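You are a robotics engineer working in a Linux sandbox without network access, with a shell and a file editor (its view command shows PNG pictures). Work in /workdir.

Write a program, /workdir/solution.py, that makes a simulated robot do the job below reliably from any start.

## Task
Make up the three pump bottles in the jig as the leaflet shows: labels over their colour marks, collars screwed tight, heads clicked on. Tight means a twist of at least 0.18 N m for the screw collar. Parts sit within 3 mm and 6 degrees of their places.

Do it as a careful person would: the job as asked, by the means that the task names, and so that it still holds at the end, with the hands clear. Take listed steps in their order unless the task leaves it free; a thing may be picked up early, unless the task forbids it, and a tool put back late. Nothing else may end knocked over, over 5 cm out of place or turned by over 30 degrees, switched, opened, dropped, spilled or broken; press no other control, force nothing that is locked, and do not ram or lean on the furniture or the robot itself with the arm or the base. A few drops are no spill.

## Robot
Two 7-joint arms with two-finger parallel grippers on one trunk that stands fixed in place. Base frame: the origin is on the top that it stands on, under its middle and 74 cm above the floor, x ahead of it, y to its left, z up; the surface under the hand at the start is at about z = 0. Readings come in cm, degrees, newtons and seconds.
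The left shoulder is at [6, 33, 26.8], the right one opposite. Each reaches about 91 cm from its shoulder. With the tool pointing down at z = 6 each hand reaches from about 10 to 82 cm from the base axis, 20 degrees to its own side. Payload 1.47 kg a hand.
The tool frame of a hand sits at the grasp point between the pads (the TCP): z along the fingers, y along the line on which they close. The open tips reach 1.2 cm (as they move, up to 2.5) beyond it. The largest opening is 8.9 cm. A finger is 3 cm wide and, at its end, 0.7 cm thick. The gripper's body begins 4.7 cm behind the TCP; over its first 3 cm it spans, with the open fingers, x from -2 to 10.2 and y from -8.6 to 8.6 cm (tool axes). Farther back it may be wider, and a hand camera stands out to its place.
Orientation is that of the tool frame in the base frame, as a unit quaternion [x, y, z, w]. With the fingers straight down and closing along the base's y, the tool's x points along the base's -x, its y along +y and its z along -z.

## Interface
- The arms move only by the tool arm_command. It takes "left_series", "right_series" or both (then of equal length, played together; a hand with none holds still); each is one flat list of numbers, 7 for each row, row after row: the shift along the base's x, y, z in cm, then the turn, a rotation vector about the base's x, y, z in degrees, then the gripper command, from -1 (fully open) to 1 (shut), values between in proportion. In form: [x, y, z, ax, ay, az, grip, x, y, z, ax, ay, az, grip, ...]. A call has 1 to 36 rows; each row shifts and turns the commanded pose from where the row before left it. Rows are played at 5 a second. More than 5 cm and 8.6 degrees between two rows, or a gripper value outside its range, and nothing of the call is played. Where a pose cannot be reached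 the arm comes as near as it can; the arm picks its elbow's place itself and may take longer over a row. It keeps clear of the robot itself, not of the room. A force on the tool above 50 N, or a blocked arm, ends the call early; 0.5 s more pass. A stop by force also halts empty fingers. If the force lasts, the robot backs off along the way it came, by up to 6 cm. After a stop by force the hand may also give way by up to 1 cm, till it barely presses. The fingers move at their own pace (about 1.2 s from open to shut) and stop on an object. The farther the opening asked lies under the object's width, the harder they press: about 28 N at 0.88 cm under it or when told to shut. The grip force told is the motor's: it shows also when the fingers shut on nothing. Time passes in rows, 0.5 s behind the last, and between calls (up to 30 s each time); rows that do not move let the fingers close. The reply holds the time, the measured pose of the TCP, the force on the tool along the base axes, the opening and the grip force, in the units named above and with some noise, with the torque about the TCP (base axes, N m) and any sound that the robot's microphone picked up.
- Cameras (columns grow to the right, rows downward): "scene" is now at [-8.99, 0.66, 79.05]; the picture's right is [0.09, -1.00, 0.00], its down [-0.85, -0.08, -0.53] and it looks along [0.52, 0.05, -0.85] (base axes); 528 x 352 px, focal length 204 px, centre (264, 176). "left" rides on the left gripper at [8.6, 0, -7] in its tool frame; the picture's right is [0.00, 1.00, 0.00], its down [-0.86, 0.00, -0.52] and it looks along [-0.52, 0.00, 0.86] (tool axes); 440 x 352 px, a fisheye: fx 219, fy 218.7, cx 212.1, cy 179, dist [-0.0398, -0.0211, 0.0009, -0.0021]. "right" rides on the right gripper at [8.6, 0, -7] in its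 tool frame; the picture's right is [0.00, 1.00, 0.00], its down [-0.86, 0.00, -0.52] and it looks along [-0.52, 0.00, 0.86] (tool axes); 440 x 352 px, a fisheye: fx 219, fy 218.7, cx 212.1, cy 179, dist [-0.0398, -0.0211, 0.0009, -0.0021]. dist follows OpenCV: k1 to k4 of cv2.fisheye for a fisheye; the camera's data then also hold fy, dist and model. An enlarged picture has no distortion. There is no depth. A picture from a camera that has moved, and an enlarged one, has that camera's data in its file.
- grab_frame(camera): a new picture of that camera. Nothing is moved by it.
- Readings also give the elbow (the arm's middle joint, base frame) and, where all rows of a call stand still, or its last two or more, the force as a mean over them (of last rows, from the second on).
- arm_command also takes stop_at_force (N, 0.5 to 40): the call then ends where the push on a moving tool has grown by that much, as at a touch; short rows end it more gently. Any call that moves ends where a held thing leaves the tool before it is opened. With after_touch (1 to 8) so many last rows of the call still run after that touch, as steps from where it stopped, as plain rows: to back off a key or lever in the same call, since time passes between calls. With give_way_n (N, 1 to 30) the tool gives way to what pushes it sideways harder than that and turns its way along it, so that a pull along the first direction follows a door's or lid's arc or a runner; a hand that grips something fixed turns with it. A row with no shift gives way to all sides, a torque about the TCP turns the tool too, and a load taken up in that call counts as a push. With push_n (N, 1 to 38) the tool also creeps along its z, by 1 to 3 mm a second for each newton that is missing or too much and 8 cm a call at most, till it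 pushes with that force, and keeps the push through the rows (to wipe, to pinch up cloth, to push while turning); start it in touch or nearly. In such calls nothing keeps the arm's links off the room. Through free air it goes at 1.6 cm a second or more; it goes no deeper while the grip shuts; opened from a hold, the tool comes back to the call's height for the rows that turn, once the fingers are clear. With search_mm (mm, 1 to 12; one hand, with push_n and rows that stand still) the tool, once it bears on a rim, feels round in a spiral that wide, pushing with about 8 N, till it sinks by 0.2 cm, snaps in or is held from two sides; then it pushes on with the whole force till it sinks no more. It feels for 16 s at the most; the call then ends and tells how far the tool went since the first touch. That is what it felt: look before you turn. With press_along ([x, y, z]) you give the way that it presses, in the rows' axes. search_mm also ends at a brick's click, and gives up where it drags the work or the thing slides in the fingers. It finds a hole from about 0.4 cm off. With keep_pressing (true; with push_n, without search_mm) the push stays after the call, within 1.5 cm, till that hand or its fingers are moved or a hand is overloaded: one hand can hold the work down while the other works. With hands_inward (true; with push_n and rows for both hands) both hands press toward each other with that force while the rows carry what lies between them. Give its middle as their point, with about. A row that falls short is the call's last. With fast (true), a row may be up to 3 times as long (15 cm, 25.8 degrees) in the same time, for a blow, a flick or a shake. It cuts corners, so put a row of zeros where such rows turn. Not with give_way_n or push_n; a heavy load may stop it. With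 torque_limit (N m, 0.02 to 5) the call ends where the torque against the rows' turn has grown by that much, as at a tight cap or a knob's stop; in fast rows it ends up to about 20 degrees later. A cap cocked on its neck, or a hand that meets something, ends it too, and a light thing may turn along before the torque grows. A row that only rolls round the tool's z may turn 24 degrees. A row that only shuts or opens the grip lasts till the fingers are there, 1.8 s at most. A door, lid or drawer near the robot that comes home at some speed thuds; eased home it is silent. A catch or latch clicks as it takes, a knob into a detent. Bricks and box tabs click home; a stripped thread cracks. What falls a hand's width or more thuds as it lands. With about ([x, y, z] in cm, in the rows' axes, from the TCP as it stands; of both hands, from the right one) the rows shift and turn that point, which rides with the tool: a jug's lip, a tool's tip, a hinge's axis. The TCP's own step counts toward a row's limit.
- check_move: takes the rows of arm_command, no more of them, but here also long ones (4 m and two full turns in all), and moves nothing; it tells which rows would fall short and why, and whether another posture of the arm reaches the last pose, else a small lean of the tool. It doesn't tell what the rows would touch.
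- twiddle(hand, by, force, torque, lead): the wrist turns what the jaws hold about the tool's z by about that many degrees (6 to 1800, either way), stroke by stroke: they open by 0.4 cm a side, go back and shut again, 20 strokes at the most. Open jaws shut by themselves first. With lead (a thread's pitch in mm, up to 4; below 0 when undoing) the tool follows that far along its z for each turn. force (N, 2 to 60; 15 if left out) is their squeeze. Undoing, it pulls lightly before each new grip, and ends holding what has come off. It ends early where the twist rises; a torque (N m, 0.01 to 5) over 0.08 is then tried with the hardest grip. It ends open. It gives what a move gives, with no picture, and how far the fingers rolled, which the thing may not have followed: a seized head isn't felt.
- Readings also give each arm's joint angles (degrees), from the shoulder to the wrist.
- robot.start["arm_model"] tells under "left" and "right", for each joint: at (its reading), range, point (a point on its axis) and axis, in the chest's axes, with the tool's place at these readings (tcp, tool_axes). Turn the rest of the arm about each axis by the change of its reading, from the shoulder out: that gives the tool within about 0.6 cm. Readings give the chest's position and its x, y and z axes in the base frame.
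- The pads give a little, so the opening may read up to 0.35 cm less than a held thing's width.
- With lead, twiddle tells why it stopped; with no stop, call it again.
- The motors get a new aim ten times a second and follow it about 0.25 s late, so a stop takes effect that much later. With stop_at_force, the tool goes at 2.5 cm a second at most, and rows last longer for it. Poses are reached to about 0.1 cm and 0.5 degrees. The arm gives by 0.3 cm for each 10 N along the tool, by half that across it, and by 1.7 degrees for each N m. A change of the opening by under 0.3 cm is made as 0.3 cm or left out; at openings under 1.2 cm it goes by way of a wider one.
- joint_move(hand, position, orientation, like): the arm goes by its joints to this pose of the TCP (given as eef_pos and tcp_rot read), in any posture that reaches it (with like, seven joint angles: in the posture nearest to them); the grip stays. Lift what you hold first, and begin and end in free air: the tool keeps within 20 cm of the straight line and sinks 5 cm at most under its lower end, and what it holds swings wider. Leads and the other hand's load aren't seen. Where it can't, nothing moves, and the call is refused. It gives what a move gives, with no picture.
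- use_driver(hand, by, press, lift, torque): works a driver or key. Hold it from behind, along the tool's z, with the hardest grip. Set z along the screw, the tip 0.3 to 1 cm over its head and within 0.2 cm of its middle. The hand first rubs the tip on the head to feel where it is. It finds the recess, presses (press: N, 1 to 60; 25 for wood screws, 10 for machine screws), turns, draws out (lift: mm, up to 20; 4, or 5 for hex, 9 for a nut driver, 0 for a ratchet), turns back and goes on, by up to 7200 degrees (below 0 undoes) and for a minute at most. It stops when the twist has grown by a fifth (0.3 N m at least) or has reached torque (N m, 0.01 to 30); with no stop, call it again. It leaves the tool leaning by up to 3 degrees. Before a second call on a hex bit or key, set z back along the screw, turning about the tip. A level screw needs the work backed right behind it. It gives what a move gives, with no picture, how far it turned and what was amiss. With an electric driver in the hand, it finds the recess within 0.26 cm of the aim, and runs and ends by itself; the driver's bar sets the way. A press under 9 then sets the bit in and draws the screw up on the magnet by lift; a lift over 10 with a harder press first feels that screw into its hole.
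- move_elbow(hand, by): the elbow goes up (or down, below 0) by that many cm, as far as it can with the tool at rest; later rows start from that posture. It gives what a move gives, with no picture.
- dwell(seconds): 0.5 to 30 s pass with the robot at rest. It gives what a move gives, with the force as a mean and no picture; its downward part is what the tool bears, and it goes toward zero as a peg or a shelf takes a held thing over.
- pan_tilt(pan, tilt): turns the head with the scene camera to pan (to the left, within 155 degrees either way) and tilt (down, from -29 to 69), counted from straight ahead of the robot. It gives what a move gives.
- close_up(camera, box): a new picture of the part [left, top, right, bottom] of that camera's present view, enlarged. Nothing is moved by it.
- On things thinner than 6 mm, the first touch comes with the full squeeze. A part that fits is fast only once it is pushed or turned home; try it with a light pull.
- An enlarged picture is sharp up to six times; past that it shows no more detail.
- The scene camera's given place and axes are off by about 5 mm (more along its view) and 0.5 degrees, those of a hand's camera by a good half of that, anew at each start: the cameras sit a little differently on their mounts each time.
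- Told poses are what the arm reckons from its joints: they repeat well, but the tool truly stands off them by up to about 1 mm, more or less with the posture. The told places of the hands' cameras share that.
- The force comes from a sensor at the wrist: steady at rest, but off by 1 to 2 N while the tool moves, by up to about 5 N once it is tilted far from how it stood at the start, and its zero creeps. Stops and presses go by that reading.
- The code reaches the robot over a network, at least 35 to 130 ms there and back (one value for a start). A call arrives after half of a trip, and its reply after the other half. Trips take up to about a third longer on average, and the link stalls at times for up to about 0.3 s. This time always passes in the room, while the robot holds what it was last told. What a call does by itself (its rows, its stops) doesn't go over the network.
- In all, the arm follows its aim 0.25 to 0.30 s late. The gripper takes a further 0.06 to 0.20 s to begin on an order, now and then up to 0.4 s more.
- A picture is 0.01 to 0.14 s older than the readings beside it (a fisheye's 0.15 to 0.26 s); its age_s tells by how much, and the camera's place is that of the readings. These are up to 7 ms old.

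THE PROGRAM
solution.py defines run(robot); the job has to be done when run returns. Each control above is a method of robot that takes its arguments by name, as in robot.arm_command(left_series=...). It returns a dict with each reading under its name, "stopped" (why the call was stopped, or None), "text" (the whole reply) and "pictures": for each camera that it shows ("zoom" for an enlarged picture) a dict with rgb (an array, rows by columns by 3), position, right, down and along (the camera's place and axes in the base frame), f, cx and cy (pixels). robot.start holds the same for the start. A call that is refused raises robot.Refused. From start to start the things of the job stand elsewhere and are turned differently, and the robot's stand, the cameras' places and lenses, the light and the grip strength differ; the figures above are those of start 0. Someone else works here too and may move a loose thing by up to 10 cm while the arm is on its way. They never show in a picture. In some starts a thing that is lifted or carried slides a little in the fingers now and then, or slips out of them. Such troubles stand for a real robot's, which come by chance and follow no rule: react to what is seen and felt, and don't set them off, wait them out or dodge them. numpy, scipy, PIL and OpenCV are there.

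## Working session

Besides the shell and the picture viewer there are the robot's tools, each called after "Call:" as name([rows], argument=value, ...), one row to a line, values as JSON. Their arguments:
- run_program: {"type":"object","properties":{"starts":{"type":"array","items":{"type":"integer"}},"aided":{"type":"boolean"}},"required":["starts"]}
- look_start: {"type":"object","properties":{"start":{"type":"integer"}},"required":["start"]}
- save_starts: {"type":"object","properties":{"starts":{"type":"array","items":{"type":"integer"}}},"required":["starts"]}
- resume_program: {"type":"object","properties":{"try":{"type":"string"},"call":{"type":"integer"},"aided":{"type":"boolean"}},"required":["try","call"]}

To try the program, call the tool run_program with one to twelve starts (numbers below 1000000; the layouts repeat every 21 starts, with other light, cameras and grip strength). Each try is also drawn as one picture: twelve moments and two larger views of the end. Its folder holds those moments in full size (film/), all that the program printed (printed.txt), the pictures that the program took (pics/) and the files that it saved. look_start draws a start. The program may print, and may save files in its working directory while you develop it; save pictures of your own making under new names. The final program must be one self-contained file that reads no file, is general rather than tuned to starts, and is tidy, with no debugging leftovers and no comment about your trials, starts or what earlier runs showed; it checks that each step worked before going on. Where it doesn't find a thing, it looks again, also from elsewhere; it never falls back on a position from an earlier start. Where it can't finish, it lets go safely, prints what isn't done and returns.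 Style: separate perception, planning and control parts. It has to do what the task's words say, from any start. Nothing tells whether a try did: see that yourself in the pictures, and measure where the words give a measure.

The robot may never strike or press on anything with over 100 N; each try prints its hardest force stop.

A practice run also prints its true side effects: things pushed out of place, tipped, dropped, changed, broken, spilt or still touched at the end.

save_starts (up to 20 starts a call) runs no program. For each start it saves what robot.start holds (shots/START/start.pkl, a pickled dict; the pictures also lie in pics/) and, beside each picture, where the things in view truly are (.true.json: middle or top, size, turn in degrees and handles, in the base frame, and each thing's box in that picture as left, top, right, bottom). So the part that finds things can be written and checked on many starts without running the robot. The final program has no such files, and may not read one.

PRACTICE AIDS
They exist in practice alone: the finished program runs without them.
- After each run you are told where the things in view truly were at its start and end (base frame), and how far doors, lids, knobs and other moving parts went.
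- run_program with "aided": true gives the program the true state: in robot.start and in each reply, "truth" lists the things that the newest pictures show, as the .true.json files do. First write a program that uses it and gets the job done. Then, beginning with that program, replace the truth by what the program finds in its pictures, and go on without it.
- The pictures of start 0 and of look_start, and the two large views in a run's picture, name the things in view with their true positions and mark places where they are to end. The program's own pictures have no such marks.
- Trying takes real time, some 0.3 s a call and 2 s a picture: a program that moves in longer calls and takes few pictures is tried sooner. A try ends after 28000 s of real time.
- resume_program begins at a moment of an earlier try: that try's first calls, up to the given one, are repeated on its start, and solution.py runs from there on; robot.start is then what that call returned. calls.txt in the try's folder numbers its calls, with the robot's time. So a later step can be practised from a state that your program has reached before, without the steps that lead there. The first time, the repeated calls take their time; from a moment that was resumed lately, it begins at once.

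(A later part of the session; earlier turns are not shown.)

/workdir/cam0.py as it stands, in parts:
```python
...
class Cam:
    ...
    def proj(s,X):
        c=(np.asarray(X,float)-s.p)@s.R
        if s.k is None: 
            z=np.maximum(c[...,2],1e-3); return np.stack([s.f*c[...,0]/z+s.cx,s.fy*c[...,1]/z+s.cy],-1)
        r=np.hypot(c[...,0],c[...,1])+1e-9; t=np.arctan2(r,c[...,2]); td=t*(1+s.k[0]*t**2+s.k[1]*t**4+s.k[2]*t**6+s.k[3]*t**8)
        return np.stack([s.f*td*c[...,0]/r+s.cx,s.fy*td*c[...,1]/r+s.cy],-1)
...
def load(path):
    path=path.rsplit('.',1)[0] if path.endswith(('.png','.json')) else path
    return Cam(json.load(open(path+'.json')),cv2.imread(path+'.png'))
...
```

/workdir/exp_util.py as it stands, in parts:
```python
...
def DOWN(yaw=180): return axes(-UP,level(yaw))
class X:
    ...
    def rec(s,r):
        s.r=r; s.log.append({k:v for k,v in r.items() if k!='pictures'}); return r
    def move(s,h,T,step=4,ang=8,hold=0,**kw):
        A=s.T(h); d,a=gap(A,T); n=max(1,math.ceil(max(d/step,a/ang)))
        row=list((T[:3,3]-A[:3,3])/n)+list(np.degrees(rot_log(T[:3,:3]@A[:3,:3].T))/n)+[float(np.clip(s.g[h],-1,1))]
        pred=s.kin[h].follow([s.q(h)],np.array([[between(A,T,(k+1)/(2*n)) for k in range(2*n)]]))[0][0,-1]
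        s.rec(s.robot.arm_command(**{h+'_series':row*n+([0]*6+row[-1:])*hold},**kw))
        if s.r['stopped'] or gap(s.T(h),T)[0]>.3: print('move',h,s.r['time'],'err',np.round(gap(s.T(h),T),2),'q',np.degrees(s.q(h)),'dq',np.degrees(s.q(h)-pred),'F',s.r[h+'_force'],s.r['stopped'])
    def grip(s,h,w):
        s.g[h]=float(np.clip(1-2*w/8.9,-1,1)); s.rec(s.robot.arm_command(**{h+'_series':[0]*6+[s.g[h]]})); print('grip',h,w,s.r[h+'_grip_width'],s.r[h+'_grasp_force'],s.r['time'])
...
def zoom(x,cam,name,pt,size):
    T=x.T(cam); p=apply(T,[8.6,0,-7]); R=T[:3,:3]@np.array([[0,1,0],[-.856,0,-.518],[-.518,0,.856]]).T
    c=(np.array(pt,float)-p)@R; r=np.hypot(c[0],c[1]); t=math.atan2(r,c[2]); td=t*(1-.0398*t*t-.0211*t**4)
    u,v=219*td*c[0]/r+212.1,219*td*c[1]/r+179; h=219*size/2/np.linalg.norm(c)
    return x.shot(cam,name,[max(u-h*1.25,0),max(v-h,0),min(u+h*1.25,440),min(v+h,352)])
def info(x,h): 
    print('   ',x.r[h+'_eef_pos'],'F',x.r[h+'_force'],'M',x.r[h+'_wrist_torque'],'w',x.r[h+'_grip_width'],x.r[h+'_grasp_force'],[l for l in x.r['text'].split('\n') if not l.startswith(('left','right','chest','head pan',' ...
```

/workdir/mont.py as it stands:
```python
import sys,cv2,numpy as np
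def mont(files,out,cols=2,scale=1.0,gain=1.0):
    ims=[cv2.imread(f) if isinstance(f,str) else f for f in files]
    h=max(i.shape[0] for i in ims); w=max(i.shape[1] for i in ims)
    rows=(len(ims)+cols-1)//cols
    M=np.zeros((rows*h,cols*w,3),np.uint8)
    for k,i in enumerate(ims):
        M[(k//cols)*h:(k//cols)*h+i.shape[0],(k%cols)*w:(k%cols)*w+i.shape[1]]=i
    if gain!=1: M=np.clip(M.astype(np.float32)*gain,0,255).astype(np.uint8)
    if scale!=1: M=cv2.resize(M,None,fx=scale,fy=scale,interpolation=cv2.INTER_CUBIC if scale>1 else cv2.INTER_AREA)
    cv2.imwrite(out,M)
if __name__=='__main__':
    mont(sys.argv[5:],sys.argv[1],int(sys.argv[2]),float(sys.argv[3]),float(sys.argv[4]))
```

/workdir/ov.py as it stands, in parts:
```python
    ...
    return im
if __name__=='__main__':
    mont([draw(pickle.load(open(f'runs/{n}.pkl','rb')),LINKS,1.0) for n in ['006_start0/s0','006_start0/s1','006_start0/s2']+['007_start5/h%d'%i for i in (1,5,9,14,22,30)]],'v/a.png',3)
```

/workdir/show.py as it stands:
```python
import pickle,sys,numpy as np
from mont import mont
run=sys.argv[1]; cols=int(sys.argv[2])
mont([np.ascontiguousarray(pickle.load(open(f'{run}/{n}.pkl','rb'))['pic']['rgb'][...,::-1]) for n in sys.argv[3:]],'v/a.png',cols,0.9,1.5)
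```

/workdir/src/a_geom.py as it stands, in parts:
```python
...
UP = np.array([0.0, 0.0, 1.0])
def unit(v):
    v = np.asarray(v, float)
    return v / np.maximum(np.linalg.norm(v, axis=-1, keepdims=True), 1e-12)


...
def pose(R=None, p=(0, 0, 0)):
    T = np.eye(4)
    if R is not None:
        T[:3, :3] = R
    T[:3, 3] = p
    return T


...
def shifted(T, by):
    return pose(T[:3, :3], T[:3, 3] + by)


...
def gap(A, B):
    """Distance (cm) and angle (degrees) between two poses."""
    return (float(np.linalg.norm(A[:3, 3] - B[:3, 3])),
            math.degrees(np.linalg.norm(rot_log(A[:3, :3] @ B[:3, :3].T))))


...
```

Call:
resume_program(try="runs/009_start17", call=68, aided=true)

```text
start 17: the program ran to its end; ended at 270 s after 55 calls; force stops 0; side effects: none; picture: runs/010_start17/film.png
truly, at the start (base frame, cm): pink refill bottle middle [25.2, 6.2, 6.3], turned 177.0 degrees; pump insert middle [46.0, 27.5, 7.7], turned -90.0 degrees; green refill bottle middle [23.7, 23.3, 6.3], turned 89.0 degrees; pump insert middle [46.0, 21.5, 7.7], turned -90.0 degrees; blue refill bottle middle [29.4, -12.9, 6.3], turned 50.0 degrees; pump insert middle [46.0, 15.5, 7.7], turned -90.0 degrees; screw collar middle [48.5, -34.6, 1.8], turned -27.0 degrees; pump head middle [49.6, -7.9, 2.2], turned -106.0 degrees; screw collar middle [24.1, -39.4, 1.8], turned 177.0 degrees; pump head middle [46.8, -14.5, 2.2], turned -179.0 degrees; screw collar middle [42.6, -34.4, 1.8], turned -155.0 degrees; pump head middle [44.6, -25.3, 2.2], turned 19.0 degrees; bottle jig middle [39.0, -5.5, 3.1], turned -90.0 degrees; pump kit board middle [37.0, -5.5, 5.2], turned -90.0 degrees; pump bottle leaflet middle [64.1, -6.4, 13.3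], turned -88.0 degrees
truly, at the end (base frame, cm): pink refill bottle middle [25.2, 6.2, 6.3], turned 177.0 degrees; green refill bottle middle [23.7, 23.3, 6.3], turned 89.0 degrees; blue refill bottle middle [39.0, -14.0, 7.7], turned -90.0 degrees; pump insert middle [39.0, -13.9, 10.5], turned -88.0 degrees; screw collar middle [48.5, -34.6, 1.8], turned -27.0 degrees; pump head middle [49.6, -7.9, 2.2], turned -106.0 degrees; screw collar middle [24.1, -39.4, 1.8], turned 177.0 degrees; pump head middle [46.8, -14.5, 2.2], turned -179.0 degrees; screw collar middle [39.0, -14.0, 12.7], turned -34.0 degrees; pump head middle [30.7, -19.0, 2.2], turned -44.0 degrees; bottle jig middle [39.0, -5.5, 3.1], turned -90.0 degrees; pump kit board middle [37.0, -5.5, 5.2], turned -90.0 degrees; pump bottle leaflet middle [64.1, -6.4, 13.3], turned -88.0 degrees
e on the tool changed by as much as was asked; the commanded pose now lies on the row's line, as far along as the tool got
    [39.14, -13.96, 20.07] F [0.5, -0.2, 0.5] M [0.01, 0.04, -0.01] w 2.6 27.7 ["stopped in row 9 (right hand): the force on the tool changed by as much as was asked; the commanded pose now lies on the row's line, as far along as the tool got"]
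    [39.14, -13.99, 20.06] F [0.6, 0.3, 3.3] M [0.03, 0.02, -0.01] w 2.6 27.6 []
    [39.16, -13.95, 20.06] F [0.8, -0.5, 5.2] M [0.01, 0.02, 0.0] w 2.6 28.9 []
    [39.18, -14.01, 20.05] F [1.3, 0.1, 6.9] M [0.01, 0.07, -0.01] w 2.6 28.5 []
    [39.3, -13.99, 20.05] F [0.3, -0.8, 11.2] M [0.01, 0.07, 0.0] w 2.6 27.8 []
    [39.31, -13.98, 20.04] F [-0.5, -0.9, 13.3] M [0.0, 0.08, -0.01] w 2.6 27.9 []
    [39.33, -13.93, 20.05] F [-1.8, -1.2, 17.6] M [-0.02, 0.15, 0.0] w 2.6 27.9 []
    [39.33, -13.9, 20.04] F [-1.5, -1.8, 19.0] M [-0.04, 0.15, 0.0] w 2.6 28.0 []
    [39.44, -13.89, 19.95] F [-0.2, -0.4, 20.6] M [-0.01, 0.15, 0.0] w 2.6 27.8 []
    [39.48, -13.85, 19.92] F [-0.4, -0.9, 22.2] M [0.0, 0.13, 0.0] w 2.6 27.9 []
    [39.54, -13.85, 19.89] F [0.0, -0.4, 22.9] M [-0.03, 0.14, 0.0] w 2.55 27.5 []
    [39.57, -13.83, 19.76] F [2.3, 0.8, 23.3] M [0.03, 0.14, -0.01] w 2.6 28.0 []
    [39.47, -13.8, 19.11] F [2.1, 2.3, 15.3] M [-0.01, 0.15, 0.0] w 2.6 27.6 []
    [39.47, -13.75, 19.09] F [2.4, 2.4, 16.6] M [-0.02, 0.11, 0.0] w 2.6 28.0 []
    [39.55, -13.7, 19.05] F [2.6, 2.7, 18.4] M [0.06, 0.12, 0.0] w 2.6 27.7 []
    [39.5, -13.72, 19.06] F [2.7, 2.9, 16.3] M [0.07, 0.08, -0.02] w 2.6 28.3 []
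    [39.43, -13.77, 19.08] F [2.6, 2.7, 13.3] M [0.06, -0.02, -0.01] w 2.6 28.0 []
    [39.37, -13.79, 19.09] F [2.2, 1.9, 11.3] M [0.06, 0.03, 0.0] w 2.6 28.0 []
    [39.32, -13.84, 19.1] F [2.2, 1.7, 9.9] M [0.07, 0.04, -0.01] w 2.6 27.9 []
    [39.23, -13.91, 19.12] F [1.3, 1.2, 6.3] M [0.02, -0.04, -0.01] w 2.6 28.1 []
    [39.14, -13.88, 19.12] F [1.5, 0.6, 4.7] M [0.0, 0.03, 0.0] w 2.6 27.0 []
    [39.1, -13.97, 19.16] F [2.4, 1.2, 2.0] M [0.01, 0.0, 0.0] w 2.6 27.8 []
    [39.12, -13.98, 19.17] F [1.4, 0.1, -0.2] M [0.01, -0.02, 0.0] w 2.6 28.3 []
    [39.05, -13.97, 19.3] F [1.9, -0.2, 0.2] M [0.01, -0.09, 0.0] w 2.6 28.0 []
    [39.1, -14.06, 19.43] F [1.5, 0.6, -0.6] M [0.0, -0.05, 0.0] w 2.6 26.7 []
    [39.09, -14.05, 19.54] F [1.0, 0.3, -0.3] M [-0.04, 0.01, 0.0] w 2.6 28.1 []
    [39.08, -14.04, 19.77] F [0.4, -0.1, -0.4] M [0.02, 0.04, 0.0] w 2.6 27.9 []
grip right 4.5 4.51 0.1 262.0
```

```bash
cd /workdir; python3 show.py runs/010_start17 4 k0 h0 h1 h2 h3 h4 h5 h6 h7 h8 h9 k1; python3 -c "
import pickle
d=pickle.load(open('runs/010_start17/k1.pkl','rb')); print(str(d['truth'])[:700])"
```

```text
[{'name': 'pink refill bottle', 'centre': [25.2, 6.2, 6.3], 'size': [4.4, 4.4, 10.8], 'yaw': 177.0, 'tilt': 0, 'foot_top_z': [0.9, 11.7]}, {'name': 'pump insert', 'centre': [46.0, 27.5, 7.7], 'size': [2.3, 2.3, 12.4], 'yaw': -90.0, 'tilt': 0, 'foot_top_z': [1.5, 13.9]}, {'name': 'green refill bottle', 'centre': [23.7, 23.3, 6.3], 'size': [4.4, 4.4, 10.8], 'yaw': 89.0, 'tilt': 0, 'foot_top_z': [0.9, 11.7]}, {'name': 'pump insert', 'centre': [46.0, 21.5, 7.7], 'size': [2.3, 2.3, 12.4], 'yaw': -90.0, 'tilt': 0, 'foot_top_z': [1.5, 13.9]}, {'name': 'blue refill bottle', 'centre': [39.0, -14.1, 7.7], 'size': [4.4, 4.4, 10.8], 'yaw': -90.0, 'tilt': 0, 'foot_top_z':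 [2.3, 13.1]}, {'name': 'pump ins
```

View /workdir/v/a.png

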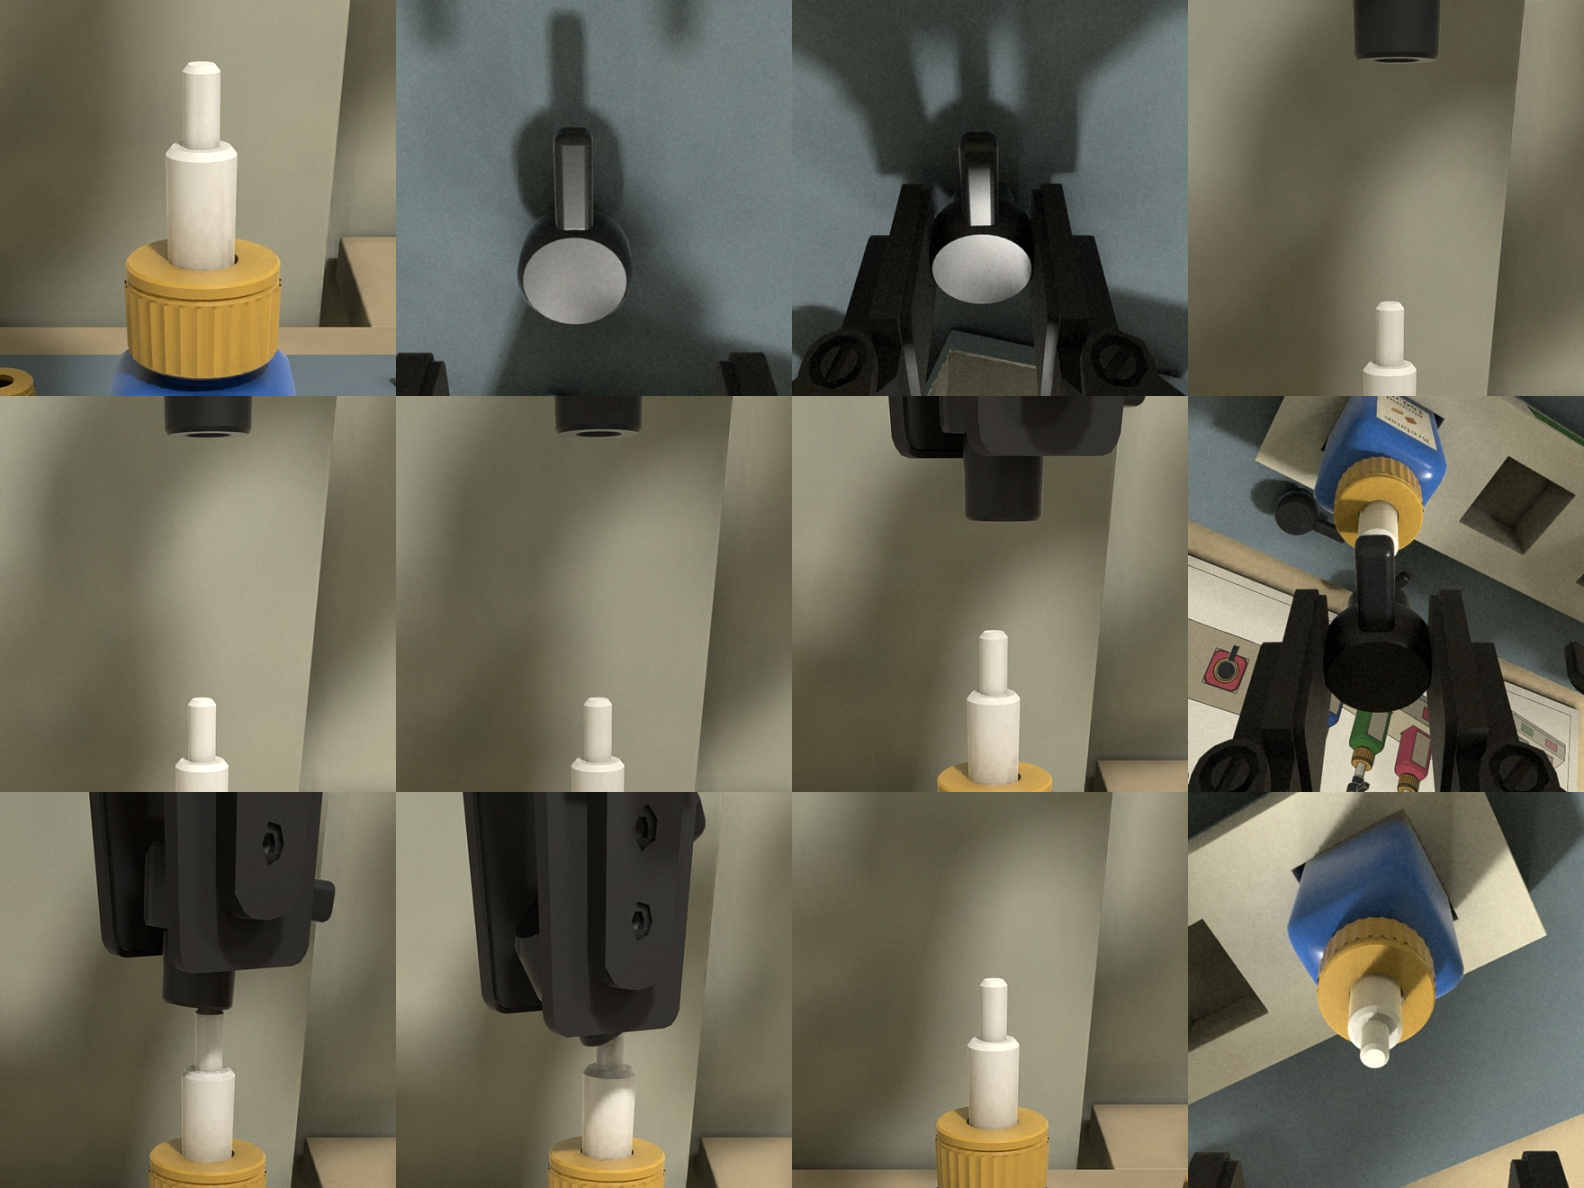

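```bash
cd /workdir
cat > meas.py <<'E'
from ov import *
def rect(f,c0,half,plane='v',res=60,step=0.5,gain=1.7):
    d=pickle.load(open(f'runs/{f}.pkl','rb')); c=Cam(d['pic']); c0=np.array(c0,float)
    if plane=='v': u=unit(np.cross(c0-c.p,UP)); v=UP
    else: v=unit(np.r_[c.R[:2,1],0])*-1; u=np.cross(v,UP)
    a=np.arange(-half[0],half[0],1/res); b=np.arange(half[1],-half[1],-1/res); B,A=np.meshgrid(b,a,indexing='ij')
    uv=c.proj(c0+A[...,None]*u+B[...,None]*v).astype(np.float32)
    im=cv2.remap(d['pic']['rgb'][...,::-1].copy(),uv[...,0],uv[...,1],cv2.INTER_CUBIC); im=(255*(im/255.)**(1/gain)).astype(np.uint8)
    o=c0[2] if plane=='v' else 0
    for z in np.arange(math.ceil((o-half[1])/step)*step+step,o+half[1],step): y=int((o+half[1]-z)*res); im[y,::4]=(0,0,255); cv2.putText(im,f'{z:g}',(0,y),0,.35,(255,0,0))
    for z in np.arange(-half[0]+step,half[0],step): x=int((z+half[0])*res); im[::4,x]=(0,0,255); cv2.putText(im,f'{z:g}',(x,10),0,.3,(255,0,0))
    return im
if __name__=='__main__':
  mont([rect('009_start17/a1',[39.1,-14.05,14],(2.5,4)),rect('009_start17/a0',[39.1,-14.05,9],(4,7),res=34,step=1),rect('008_start17/i3',[36,5,26],(3,7),res=34,step=1),rect('010_start17/k0',[39.1,-14.05,14],(2.5,4)),rect('010_start17/h5',[39.1,-14.05,19],(2.5,4)),
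   rect('010_start17/h0',[44.6,-25.3,3.4],(2.5,4),'h'),rect('008_start17/c0',[42.6,-34.4,2.7],(2.5,4),'h'),rect('008_start17/b2',[39,-14.1,13.1],(2.5,4),'h'),rect('009_start17/c3',[33,-8.1,30],(2.5,4)),rect('010_start17/h7',[39.1,-14.05,17],(2.5,4))],'v/a.png',5)
E
python3 meas.py
```

```text
(no output)
```

View /workdir/v/a.png

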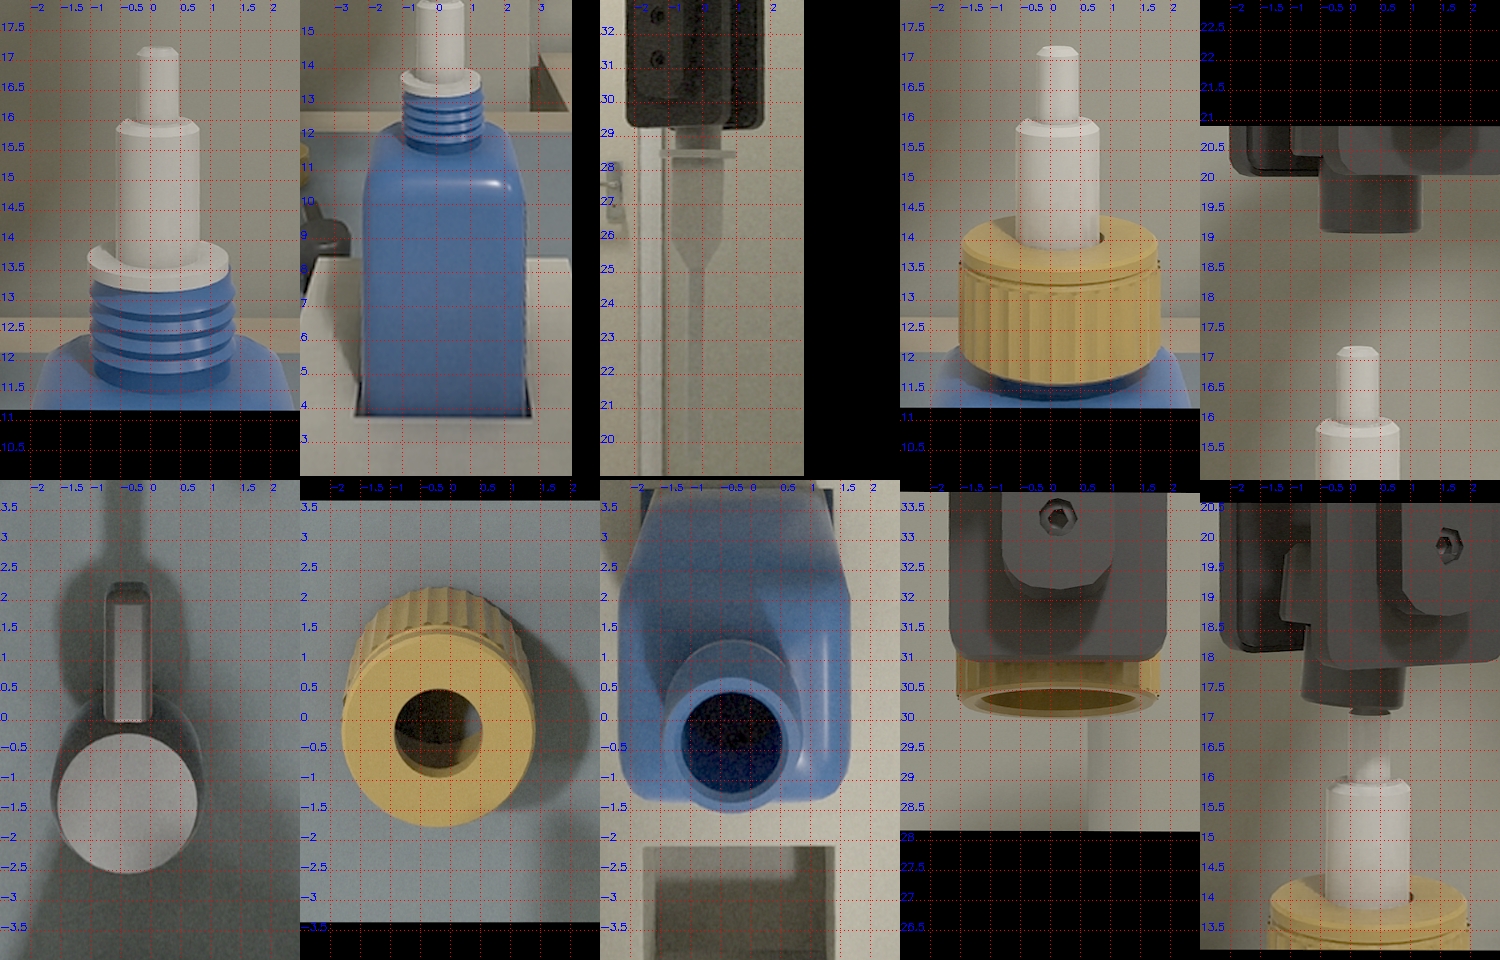

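```bash
cd /workdir
sed -n '84,92p' runs/010_start17/calls.txt; cat > exp6.py <<'E'
def run(robot):
    x=X(robot); R='right'; L='left'
    def side(name,pt,size): zoom(x,L,name,pt,size)
    def fine(T):
        for i in range(4):
            x.move(R,T,hold=1); e=x.T(R)[:3,3]-T[:3,3]; print('e',e,round(gap(x.T(R),T)[1],2),end='; ')
            if np.abs(e[:2]).max()<.025: break
        print()
    for dx,dy in [(.2,0),(.2,.12),(.2,-.12),(.1,.1),(.1,-.1)]:
        T=pose(DOWN(-150),[39.07+dx,-14.03+dy,20.5]); fine(T)
        x.move(R,shifted(T,[0,0,-2]),step=.2,stop_at_force=3); info(x,R)
        if x.r[R+'_eef_pos'][2]<19.8: break
    side('h7',[39,-14,17],7)
    for i in range(14):
        x.rec(robot.arm_command(right_series=[0,0,-.15,0,0,0,1]+[0,0,0,0,0,0,1]*2)); info(x,R)
        if x.r[R+'_force'][2]>34: break
    side('h8',[39,-14,17],7)
    for i in range(16):
        x.rec(robot.arm_command(right_series=[0,0,.25,0,0,0,1]+[0,0,0,0,0,0,1]*2)); info(x,R)
        if x.r[R+'_force'][2]<-3 or i>10: break
    x.rec(robot.arm_command(right_series=[0,0,0,0,0,2,1]*4+[0,0,0,0,0,0,1]*2)); info(x,R)
    x.grip(R,4.5); T=x.T(R); x.move(R,shifted(T,[0,0,6])); side('h9',[39,-14,16],7); print([t for t in robot.grab_frame(camera=R)['truth'] if t['centre'][2]>7 and t['centre'][1]<0])
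E
cat src/a_geom.py src/k_kin.py exp_util.py exp6.py > solution.py
```

```text
84 221.7 s arm_command
85 221.7 s close_up
86 226.2 s arm_command
87 226.2 s close_up
88 226.3 s close_up
89 228.8 s arm_command
90 228.9 s close_up
91 230.1 s arm_command
92 231.3 s arm_command
```

Call:
resume_program(try="runs/010_start17", call=87, aided=true)

```text
start 17: the program ran to its end; ended at 286 s after 52 calls; force stops 0; side effects: none; picture: runs/011_start17/film.png
truly, at the start (base frame, cm): pink refill bottle middle [25.2, 6.2, 6.3], turned 177.0 degrees; pump insert middle [46.0, 27.5, 7.7], turned -90.0 degrees; green refill bottle middle [23.7, 23.3, 6.3], turned 89.0 degrees; pump insert middle [46.0, 21.5, 7.7], turned -90.0 degrees; blue refill bottle middle [29.4, -12.9, 6.3], turned 50.0 degrees; pump insert middle [46.0, 15.5, 7.7], turned -90.0 degrees; screw collar middle [48.5, -34.6, 1.8], turned -27.0 degrees; pump head middle [49.6, -7.9, 2.2], turned -106.0 degrees; screw collar middle [24.1, -39.4, 1.8], turned 177.0 degrees; pump head middle [46.8, -14.5, 2.2], turned -179.0 degrees; screw collar middle [42.6, -34.4, 1.8], turned -155.0 degrees; pump head middle [44.6, -25.3, 2.2], turned 19.0 degrees; bottle jig middle [39.0, -5.5, 3.1], turned -90.0 degrees; pump kit board middle [37.0, -5.5, 5.2], turned -90.0 degrees; pump bottle leaflet middle [64.1, -6.4, 13.3], turned -88.0 degrees
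truly, at the end (base frame, cm): pink refill bottle middle [25.2, 6.2, 6.3], turned 177.0 degrees; green refill bottle middle [23.7, 23.3, 6.3], turned 89.0 degrees; pump insert middle [46.0, 21.5, 7.7], turned -90.0 degrees; blue refill bottle middle [39.0, -14.0, 7.7], turned -90.0 degrees; pump insert middle [39.1, -14.0, 10.5], turned -90.0 degrees; screw collar middle [48.5, -34.6, 1.8], turned -27.0 degrees; pump head middle [49.6, -7.9, 2.2], turned -106.0 degrees; screw collar middle [24.1, -39.4, 1.8], turned 177.0 degrees; pump head middle [46.8, -14.5, 2.2], turned -179.0 degrees; screw collar middle [39.0, -14.0, 12.7], turned -52.0 degrees; pump head middle [38.2, -14.6, 17.2], turned -53.0 degrees; bottle jig middle [39.0, -5.5, 3.1], turned -90.0 degrees; pump kit board middle [37.0, -5.5, 5.2], turned -90.0 degrees; pump bottle leaflet middle [64.1, -6.4, 13.3], turned -88.0 degrees
F [-1.1, 0.1, 9.0] M [0.0, 0.07, -0.01] w 2.6 27.6 []
    [39.29, -13.98, 19.51] F [-2.0, 0.0, 11.7] M [0.0, 0.13, -0.01] w 2.6 27.6 []
    [39.31, -13.98, 19.46] F [-2.6, -0.5, 14.8] M [-0.05, 0.1, -0.01] w 2.6 27.9 []
    [39.34, -13.96, 19.44] F [-3.1, -0.9, 16.7] M [-0.06, 0.13, -0.01] w 2.6 27.8 []
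    [39.38, -13.94, 19.43] F [-3.4, -1.0, 19.3] M [-0.11, 0.2, -0.02] w 2.6 27.3 []
    [39.43, -13.96, 19.41] F [-3.9, -0.3, 20.7] M [-0.04, 0.19, 0.01] w 2.6 28.0 []
    [39.48, -13.95, 19.37] F [-3.8, -0.6, 24.0] M [-0.04, 0.2, 0.0] w 2.6 28.0 []
    [39.54, -13.93, 19.29] F [-3.6, -0.6, 25.5] M [-0.02, 0.2, 0.0] w 2.6 27.9 []
    [39.55, -13.89, 19.25] F [-3.4, -1.2, 25.8] M [-0.03, 0.16, 0.0] w 2.6 27.6 []
    [39.51, -13.88, 19.24] F [-2.6, -1.0, 22.6] M [-0.05, 0.14, 0.0] w 2.6 28.2 []
    [39.46, -13.9, 19.23] F [-1.7, -0.1, 16.4] M [0.03, 0.04, 0.0] w 2.6 28.2 []
    [39.39, -13.89, 19.21] F [-1.0, 0.6, 11.9] M [0.01, -0.01, 0.0] w 2.6 27.5 []
    [39.33, -13.98, 19.23] F [0.6, 1.2, 6.2] M [0.05, -0.04, 0.0] w 2.6 28.0 []
    [39.21, -13.98, 19.23] F [1.0, 1.0, 1.1] M [0.11, -0.11, 0.0] w 2.6 27.7 []
    [39.14, -14.08, 19.29] F [0.3, 0.5, -1.5] M [0.05, -0.1, -0.01] w 2.6 28.2 []
    [39.13, -14.05, 19.57] F [0.3, -0.2, -1.2] M [0.08, -0.07, 0.0] w 2.6 28.0 []
    [39.14, -14.05, 19.77] F [0.3, 0.0, -1.4] M [0.05, -0.04, -0.01] w 2.6 28.4 []
    [39.14, -14.04, 20.05] F [0.3, 0.1, -1.4] M [0.01, -0.04, 0.0] w 2.6 27.8 []
    [39.14, -14.04, 20.34] F [0.2, -0.1, -1.3] M [0.07, -0.07, 0.0] w 2.6 28.3 []
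    [39.17, -14.04, 20.54] F [0.3, -0.2, -1.5] M [0.09, -0.03, -0.01] w 2.6 27.6 []
    [39.14, -14.04, 20.84] F [0.0, 0.1, -1.3] M [0.01, -0.06, -0.01] w 2.6 28.2 []
    [39.1, -14.07, 20.81] F [0.5, -0.1, -1.1] M [0.04, 0.01, -0.01] w 2.6 28.2 []
grip right 4.5 4.51 0.0 284.4
[{'name': 'blue refill bottle', 'centre': [39.0, -14.0, 7.7], 'size': [4.4, 4.4, 10.8], 'yaw': -90.0, 'tilt': 0, 'foot_top_z': [2.3, 13.1]}, {'name': 'pump insert', 'centre': [39.1, -14.0, 10.5], 'size': [2.3, 2.3, 12.4], 'yaw': -90.0, 'tilt': 0, 'foot_top_z': [4.3, 16.7]}, {'name': 'screw collar', 'centre': [39.0, -14.0, 12.7], 'size': [3.2, 3.0, 1.8], 'yaw': -52.0, 'tilt': 0, 'foot_top_z': [11.8, 13.6]}, {'name': 'pump head', 'centre': [38.2, -14.6, 17.2], 'size': [2.6, 4.7, 2.5], 'yaw': -53.0, 'tilt': 2, 'foot_top_z': [15.9, 18.6]}, {'name': 'pump bottle leaflet', 'centre': [64.1, -6.4, 13.3], 'size': [42.0, 19.3, 26.5], 'yaw': -88.0, 'tilt': 0, 'foot_top_z': [0.0, 26.5]}]
```

```bash
cd /workdir; head -24 runs/011_start17/printed.txt | cut -c1-130; python3 show.py runs/011_start17 3 h7 h8 h9
```

```text
e [-0.04  0.04 -0.04] 0.38; e [ 0.04 -0.08  0.07] 0.38; e [ 0.04  0.   -0.03] 0.23; e [-0.04  0.02 -0.05] 0.23; 
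move right 232.1 err [1.41 0.38] q [-33.9 -29.1  57.7 136.   27.5  63.4 157.5] dq [ 0.75 -1.22 -1.82 -1.36 -0.03  2.72  0.13] F [0
    [39.19, -13.97, 19.91] F [0.0, -0.1, -0.5] M [0.01, 0.02, -0.01] w 2.6 28.0 ["stopped in row 6 (right hand): the force on the 
e [ 0.06 -0.06 -0.02] 0.44; e [-0.02  0.04  0.  ] 0.29; e [-0.02  0.04 -0.01] 0.36; e [ 0.08 -0.07  0.1 ] 0.21; 
move right 238.0 err [1.41 0.17] q [-33.8 -28.8  57.8 135.8  27.3  63.3 157.2] dq [ 0.82 -1.04 -1.85 -1.46 -0.16  2.66 -0.4 ] F [-
    [39.26, -13.94, 19.91] F [-0.1, 0.0, -0.4] M [0.02, 0.01, 0.0] w 2.6 27.9 ["stopped in row 6 (right hand): the force on the to
e [-0.01 -0.02  0.01] 0.36; 
move right 240.7 err [1.46 0.36] q [-33.9 -29.   57.5 135.9  27.3  63.6 157.4] dq [ 0.56 -1.16 -1.72 -1.58 -0.11  2.96  0.09] F [0
    [39.25, -14.1, 19.96] F [0.0, 0.1, -0.5] M [-0.01, 0.02, -0.01] w 2.6 28.2 ["stopped in row 5 (right hand): the force on the t
e [ 0.03 -0.02  0.06] 0.29; e [ 0.02 -0.02  0.04] 0.29; 
move right 244.4 err [1.4  0.29] q [-33.7 -28.8  57.7 135.9  27.2  63.4 157.2] dq [ 0.6  -0.89 -1.69 -1.53 -0.31  2.72 -0.39] F [0
    [39.2, -13.95, 19.9] F [0.2, 0.0, 0.0] M [0.01, 0.05, -0.01] w 2.6 28.4 ["stopped in row 6 (right hand): the force on the tool
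e [-0.01  0.04  0.04] 0.68; e [ 0.   -0.1   0.03] 0.21; e [0.   0.02 0.01] 0.17; 
move right 249.2 err [1.39 0.17] q [-33.5 -28.9  57.4 136.1  27.3  63.3 157.1] dq [ 0.68 -0.91 -1.64 -1.52 -0.18  2.62 -0.23] F [0
    [39.18, -14.05, 19.89] F [0.1, 0.0, 0.0] M [0.02, 0.02, -0.01] w 2.6 27.9 ["stopped in row 5 (right hand): the force on the to
    [39.2, -14.02, 19.9] F [-0.2, 0.0, 2.2] M [0.05, 0.04, 0.0] w 2.6 28.0 []
    [39.25, -14.04, 19.85] F [-0.6, 0.4, 5.2] M [0.07, 0.05, 0.0] w 2.6 27.9 []
    [39.24, -14.03, 19.8] F [-1.0, 0.7, 7.0] M [0.03, 0.03, 0.0] w 2.6 28.0 []
    [39.25, -14.01, 19.77] F [-1.3, 0.5, 8.8] M [0.0, 0.04, 0.0] w 2.6 27.8 []
    [39.32, -13.98, 19.7] F [-1.6, 0.2, 10.8] M [0.0, 0.07, -0.01] w 2.6 28.7 []
    [39.24, -13.99, 19.51] F [-1.1, 0.1, 9.0] M [0.0, 0.07, -0.01] w 2.6 27.6 []
    [39.29, -13.98, 19.51] F [-2.0, 0.0, 11.7] M [0.0, 0.13, -0.01] w 2.6 27.6 []
    [39.31, -13.98, 19.46] F [-2.6, -0.5, 14.8] M [-0.05, 0.1, -0.01] w 2.6 27.9 []
    [39.34, -13.96, 19.44] F [-3.1, -0.9, 16.7] M [-0.06, 0.13, -0.01] w 2.6 27.8 []
```

View /workdir/v/a.png

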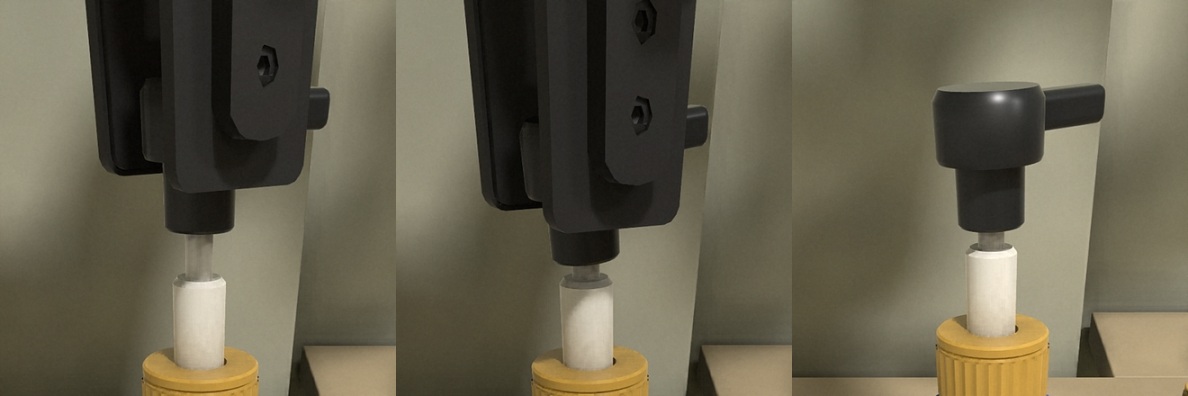

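```bash
cd /workdir; tail -2 runs/011_start17/calls.txt; cat >> exp_util.py <<'E'
def info(x,h): 
    print('  ',x.r[h+'_eef_pos'],x.r[h+'_force'],x.r[h+'_wrist_torque'],x.r[h+'_grip_width'],[l[:90] for l in x.r['text'].split('\n') if not l.startswith(('left_','right_','left joints','right joints','chest','head pan','time','hardest','stops so'))])
def tr(x,f): print([(t['name'],t['centre'],t['yaw'],t['tilt'],t['foot_top_z']) for t in x.robot.grab_frame(camera='scene')['truth'] if f(t)])
E
cat > exp7.py <<'E'
def run(robot):
    x=X(robot); R='right'; L='left'
    def side(name,pt,size): zoom(x,L,name,pt,size)
    x.grip(R,0.0); T=pose(DOWN(-150),[39.07,-14.03,22.5]); x.move(R,T); x.move(R,shifted(T,[0,0,-3]),step=.2,stop_at_force=2); info(x,R); side('h7',[39,-14,17],7)
    for i in range(22):
        x.rec(robot.arm_command(right_series=[0,0,-.15,0,0,0,1]+[0,0,0,0,0,0,1]*2)); info(x,R)
        if x.r[R+'_force'][2]>37: break
    side('h8',[39,-14,17],7)
    x.move(R,shifted(T,[0,0,4])); side('h9',[39,-14,17],7); tr(x,lambda t:t['centre'][2]>7 and t['centre'][1]<-10)
    x.grip(R,4); T=pose(DOWN(-143),[39.07,-14.03,19.2]); x.move(R,shifted(T,[0,0,3])); x.move(R,T,step=1); x.grip(R,0); info(x,R)
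    for i in range(4):
        x.rec(robot.arm_command(right_series=[0,0,0,0,0,2,1]+[0,0,0,0,0,0,1]*2)); info(x,R)
    tr(x,lambda t:t['centre'][2]>7 and t['centre'][1]<-10)
    for i in range(4):
        x.rec(robot.arm_command(right_series=[0,0,.1,0,0,0,1]+[0,0,0,0,0,0,1]*2)); info(x,R)
    x.grip(R,4);x.move(R,shifted(T,[0,0,5]));side('h6',[39,-14,17],7)
E
cat src/a_geom.py src/k_kin.py exp_util.py exp7.py > solution.py
```

```text
138 285.4 s close_up
139 285.5 s grab_frame
```

Call:
resume_program(try="runs/011_start17", call=139, aided=true)

```text
start 17: the program ran to its end; ended at 329 s after 40 calls; force stops 0; side effects: none; picture: runs/012_start17/film.png
truly, at the start (base frame, cm): pink refill bottle middle [25.2, 6.2, 6.3], turned 177.0 degrees; pump insert middle [46.0, 27.5, 7.7], turned -90.0 degrees; green refill bottle middle [23.7, 23.3, 6.3], turned 89.0 degrees; pump insert middle [46.0, 21.5, 7.7], turned -90.0 degrees; blue refill bottle middle [29.4, -12.9, 6.3], turned 50.0 degrees; pump insert middle [46.0, 15.5, 7.7], turned -90.0 degrees; screw collar middle [48.5, -34.6, 1.8], turned -27.0 degrees; pump head middle [49.6, -7.9, 2.2], turned -106.0 degrees; screw collar middle [24.1, -39.4, 1.8], turned 177.0 degrees; pump head middle [46.8, -14.5, 2.2], turned -179.0 degrees; screw collar middle [42.6, -34.4, 1.8], turned -155.0 degrees; pump head middle [44.6, -25.3, 2.2], turned 19.0 degrees; bottle jig middle [39.0, -5.5, 3.1], turned -90.0 degrees; pump kit board middle [37.0, -5.5, 5.2], turned -90.0 degrees; pump bottle leaflet middle [64.1, -6.4, 13.3], turned -88.0 degrees
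truly, at the end (base frame, cm): pink refill bottle middle [25.2, 6.2, 6.3], turned 177.0 degrees; green refill bottle middle [23.7, 23.3, 6.3], turned 89.0 degrees; pump insert middle [46.0, 21.5, 7.7], turned -90.0 degrees; blue refill bottle middle [39.0, -14.0, 7.7], turned -88.0 degrees; pump insert middle [39.1, -14.0, 10.5], turned -88.0 degrees; screw collar middle [48.5, -34.6, 1.8], turned -27.0 degrees; pump head middle [49.6, -7.9, 2.2], turned -106.0 degrees; screw collar middle [24.1, -39.4, 1.8], turned 177.0 degrees; pump head middle [46.8, -14.5, 2.2], turned -179.0 degrees; screw collar middle [39.0, -14.0, 12.7], turned -50.0 degrees; pump head middle [38.3, -14.7, 16.7], turned -45.0 degrees; bottle jig middle [39.0, -5.5, 3.1], turned -90.0 degrees; pump kit board middle [37.0, -5.5, 5.2], turned -90.0 degrees; pump bottle leaflet middle [64.1, -6.4, 13.3], turned -88.0 degrees
-13.98, 20.93] [-0.4, -0.5, 2.1] [0.02, 0.05, 0.0] 0.0 []
   [39.2, -13.96, 20.93] [-1.1, -0.9, 5.6] [0.0, 0.03, 0.0] 0.0 []
   [39.19, -13.99, 20.92] [-1.1, -0.5, 7.6] [0.02, 0.05, 0.0] 0.0 []
   [39.29, -13.93, 20.92] [-1.9, -1.4, 11.9] [-0.06, 0.13, -0.01] 0.0 []
   [39.27, -13.95, 20.91] [-1.9, -1.3, 13.0] [-0.01, 0.13, -0.01] 0.0 []
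   [39.36, -13.97, 20.9] [-3.4, -1.1, 17.6] [-0.08, 0.19, 0.0] 0.0 []
   [39.33, -13.95, 20.9] [-3.2, -2.0, 19.1] [-0.02, 0.13, 0.0] 0.0 []
   [39.45, -13.94, 20.91] [-4.9, -2.5, 23.1] [-0.05, 0.18, 0.01] 0.0 []
   [39.47, -13.92, 20.89] [-4.7, -2.9, 24.9] [-0.07, 0.23, 0.01] 0.0 []
   [39.46, -13.9, 20.86] [-4.4, -2.4, 27.2] [-0.09, 0.19, 0.01] 0.0 []
   [39.45, -13.88, 20.46] [-3.8, -2.7, 23.3] [-0.1, 0.17, 0.0] 0.0 ['heard: snap']
   [39.46, -13.9, 20.45] [-4.2, -2.3, 25.1] [-0.07, 0.2, 0.0] 0.0 []
   [39.49, -13.9, 20.44] [-5.3, -2.8, 29.3] [-0.08, 0.26, 0.0] 0.0 []
   [39.48, -13.89, 20.44] [-5.1, -3.0, 31.1] [-0.11, 0.26, 0.0] 0.0 []
   [39.52, -13.89, 20.43] [-6.4, -3.7, 35.1] [-0.14, 0.26, 0.0] 0.0 []
   [39.59, -13.87, 20.45] [-6.9, -4.0, 37.4] [-0.16, 0.32, -0.01] 0.0 []
move right 311.5 err [2.01 0.49] q [-31.  -32.   51.5 131.3  25.9  72.3 157.1] dq [ 0.72 -0.16  0.54  3.13  0.76 -2.4  -0.45] F [-0.1, -0.3, -0.2] None
[('blue refill bottle', [39.0, -13.9, 7.7], -90.0, 0, [2.3, 13.1]), ('pump insert', [39.1, -13.9, 10.5], -90.0, 0, [4.3, 16.7]), ('screw collar', [39.0, -13.9, 12.7], -52.0, 0, [11.8, 13.6]), ('pump head', [38.2, -14.5, 16.7], -53.0, 0, [15.5, 18.0])]
grip right 4 4.0 0.0 313.1
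grip right 0 2.6 27.5 316.6
   [39.08, -14.1, 19.24] [-0.1, -0.1, -0.1] [0.04, 0.0, 0.0] 2.6 []
   [39.08, -14.11, 19.24] [0.1, -0.4, -1.0] [0.04, 0.0, 0.0] 2.6 []
   [39.08, -14.1, 19.24] [-0.1, 0.1, -0.6] [0.04, 0.01, -0.05] 2.6 []
   [39.08, -14.1, 19.24] [-0.5, -0.2, -0.5] [0.05, -0.07, -0.05] 2.6 []
   [39.07, -14.09, 19.24] [-0.1, -0.1, -0.3] [0.04, 0.0, -0.04] 2.6 []
[('blue refill bottle', [39.0, -14.0, 7.7], -88.0, 0, [2.3, 13.1]), ('pump insert', [39.1, -14.0, 10.5], -87.0, 0, [4.3, 16.7]), ('screw collar', [39.0, -14.0, 12.7], -49.0, 0, [11.8, 13.6]), ('pump head', [38.4, -14.8, 16.7], -45.0, 0, [15.5, 18.0])]
   [39.06, -14.09, 19.3] [-0.3, -0.3, -0.9] [0.03, -0.02, -0.01] 2.6 []
   [39.06, -14.09, 19.4] [-0.3, 0.2, -0.8] [-0.05, -0.03, -0.01] 2.6 []
   [39.08, -14.06, 19.49] [0.0, 0.1, -1.4] [-0.04, 0.01, 0.0] 2.6 []
   [39.08, -14.1, 19.63] [0.0, 0.1, -1.2] [-0.03, 0.0, 0.0] 2.6 []
grip right 4 3.96 0.1 327.7
```

```bash
cd /workdir; head -30 runs/012_start17/printed.txt | cut -c1-200; python3 show.py runs/012_start17 4 h7 h8 h9 h6
```

```text
grip right 0.0 0.0 15.1 287.2
move right 290.8 err [1.44 0.26] q [-32.8 -29.4  56.1 134.9  26.7  65.2 157.8] dq [ 0.35 -0.74 -1.41 -1.78 -0.43  2.7   0.23] F [0.1, -0.3, -0.3] stopped in row 10 (right hand): the force on the tool 
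   [39.12, -13.98, 20.94] [0.1, -0.3, -0.3] [0.01, 0.05, 0.0] 0.0 ['stopped in row 10 (right hand): the force on the tool changed by as much as was asked; the']
   [39.12, -13.98, 20.93] [-0.4, -0.5, 2.1] [0.02, 0.05, 0.0] 0.0 []
   [39.2, -13.96, 20.93] [-1.1, -0.9, 5.6] [0.0, 0.03, 0.0] 0.0 []
   [39.19, -13.99, 20.92] [-1.1, -0.5, 7.6] [0.02, 0.05, 0.0] 0.0 []
   [39.29, -13.93, 20.92] [-1.9, -1.4, 11.9] [-0.06, 0.13, -0.01] 0.0 []
   [39.27, -13.95, 20.91] [-1.9, -1.3, 13.0] [-0.01, 0.13, -0.01] 0.0 []
   [39.36, -13.97, 20.9] [-3.4, -1.1, 17.6] [-0.08, 0.19, 0.0] 0.0 []
   [39.33, -13.95, 20.9] [-3.2, -2.0, 19.1] [-0.02, 0.13, 0.0] 0.0 []
   [39.45, -13.94, 20.91] [-4.9, -2.5, 23.1] [-0.05, 0.18, 0.01] 0.0 []
   [39.47, -13.92, 20.89] [-4.7, -2.9, 24.9] [-0.07, 0.23, 0.01] 0.0 []
   [39.46, -13.9, 20.86] [-4.4, -2.4, 27.2] [-0.09, 0.19, 0.01] 0.0 []
   [39.45, -13.88, 20.46] [-3.8, -2.7, 23.3] [-0.1, 0.17, 0.0] 0.0 ['heard: snap']
   [39.46, -13.9, 20.45] [-4.2, -2.3, 25.1] [-0.07, 0.2, 0.0] 0.0 []
   [39.49, -13.9, 20.44] [-5.3, -2.8, 29.3] [-0.08, 0.26, 0.0] 0.0 []
   [39.48, -13.89, 20.44] [-5.1, -3.0, 31.1] [-0.11, 0.26, 0.0] 0.0 []
   [39.52, -13.89, 20.43] [-6.4, -3.7, 35.1] [-0.14, 0.26, 0.0] 0.0 []
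   [39.59, -13.87, 20.45] [-6.9, -4.0, 37.4] [-0.16, 0.32, -0.01] 0.0 []
move right 311.5 err [2.01 0.49] q [-31.  -32.   51.5 131.3  25.9  72.3 157.1] dq [ 0.72 -0.16  0.54  3.13  0.76 -2.4  -0.45] F [-0.1, -0.3, -0.2] None
[('blue refill bottle', [39.0, -13.9, 7.7], -90.0, 0, [2.3, 13.1]), ('pump insert', [39.1, -13.9, 10.5], -90.0, 0, [4.3, 16.7]), ('screw collar', [39.0, -13.9, 12.7], -52.0, 0, [11.8, 13.6]), ('pump h
grip right 4 4.0 0.0 313.1
grip right 0 2.6 27.5 316.6
   [39.08, -14.1, 19.24] [-0.1, -0.1, -0.1] [0.04, 0.0, 0.0] 2.6 []
   [39.08, -14.11, 19.24] [0.1, -0.4, -1.0] [0.04, 0.0, 0.0] 2.6 []
   [39.08, -14.1, 19.24] [-0.1, 0.1, -0.6] [0.04, 0.01, -0.05] 2.6 []
   [39.08, -14.1, 19.24] [-0.5, -0.2, -0.5] [0.05, -0.07, -0.05] 2.6 []
   [39.07, -14.09, 19.24] [-0.1, -0.1, -0.3] [0.04, 0.0, -0.04] 2.6 []
[('blue refill bottle', [39.0, -14.0, 7.7], -88.0, 0, [2.3, 13.1]), ('pump insert', [39.1, -14.0, 10.5], -87.0, 0, [4.3, 16.7]), ('screw collar', [39.0, -14.0, 12.7], -49.0, 0, [11.8, 13.6]), ('pump h
   [39.06, -14.09, 19.3] [-0.3, -0.3, -0.9] [0.03, -0.02, -0.01] 2.6 []
```

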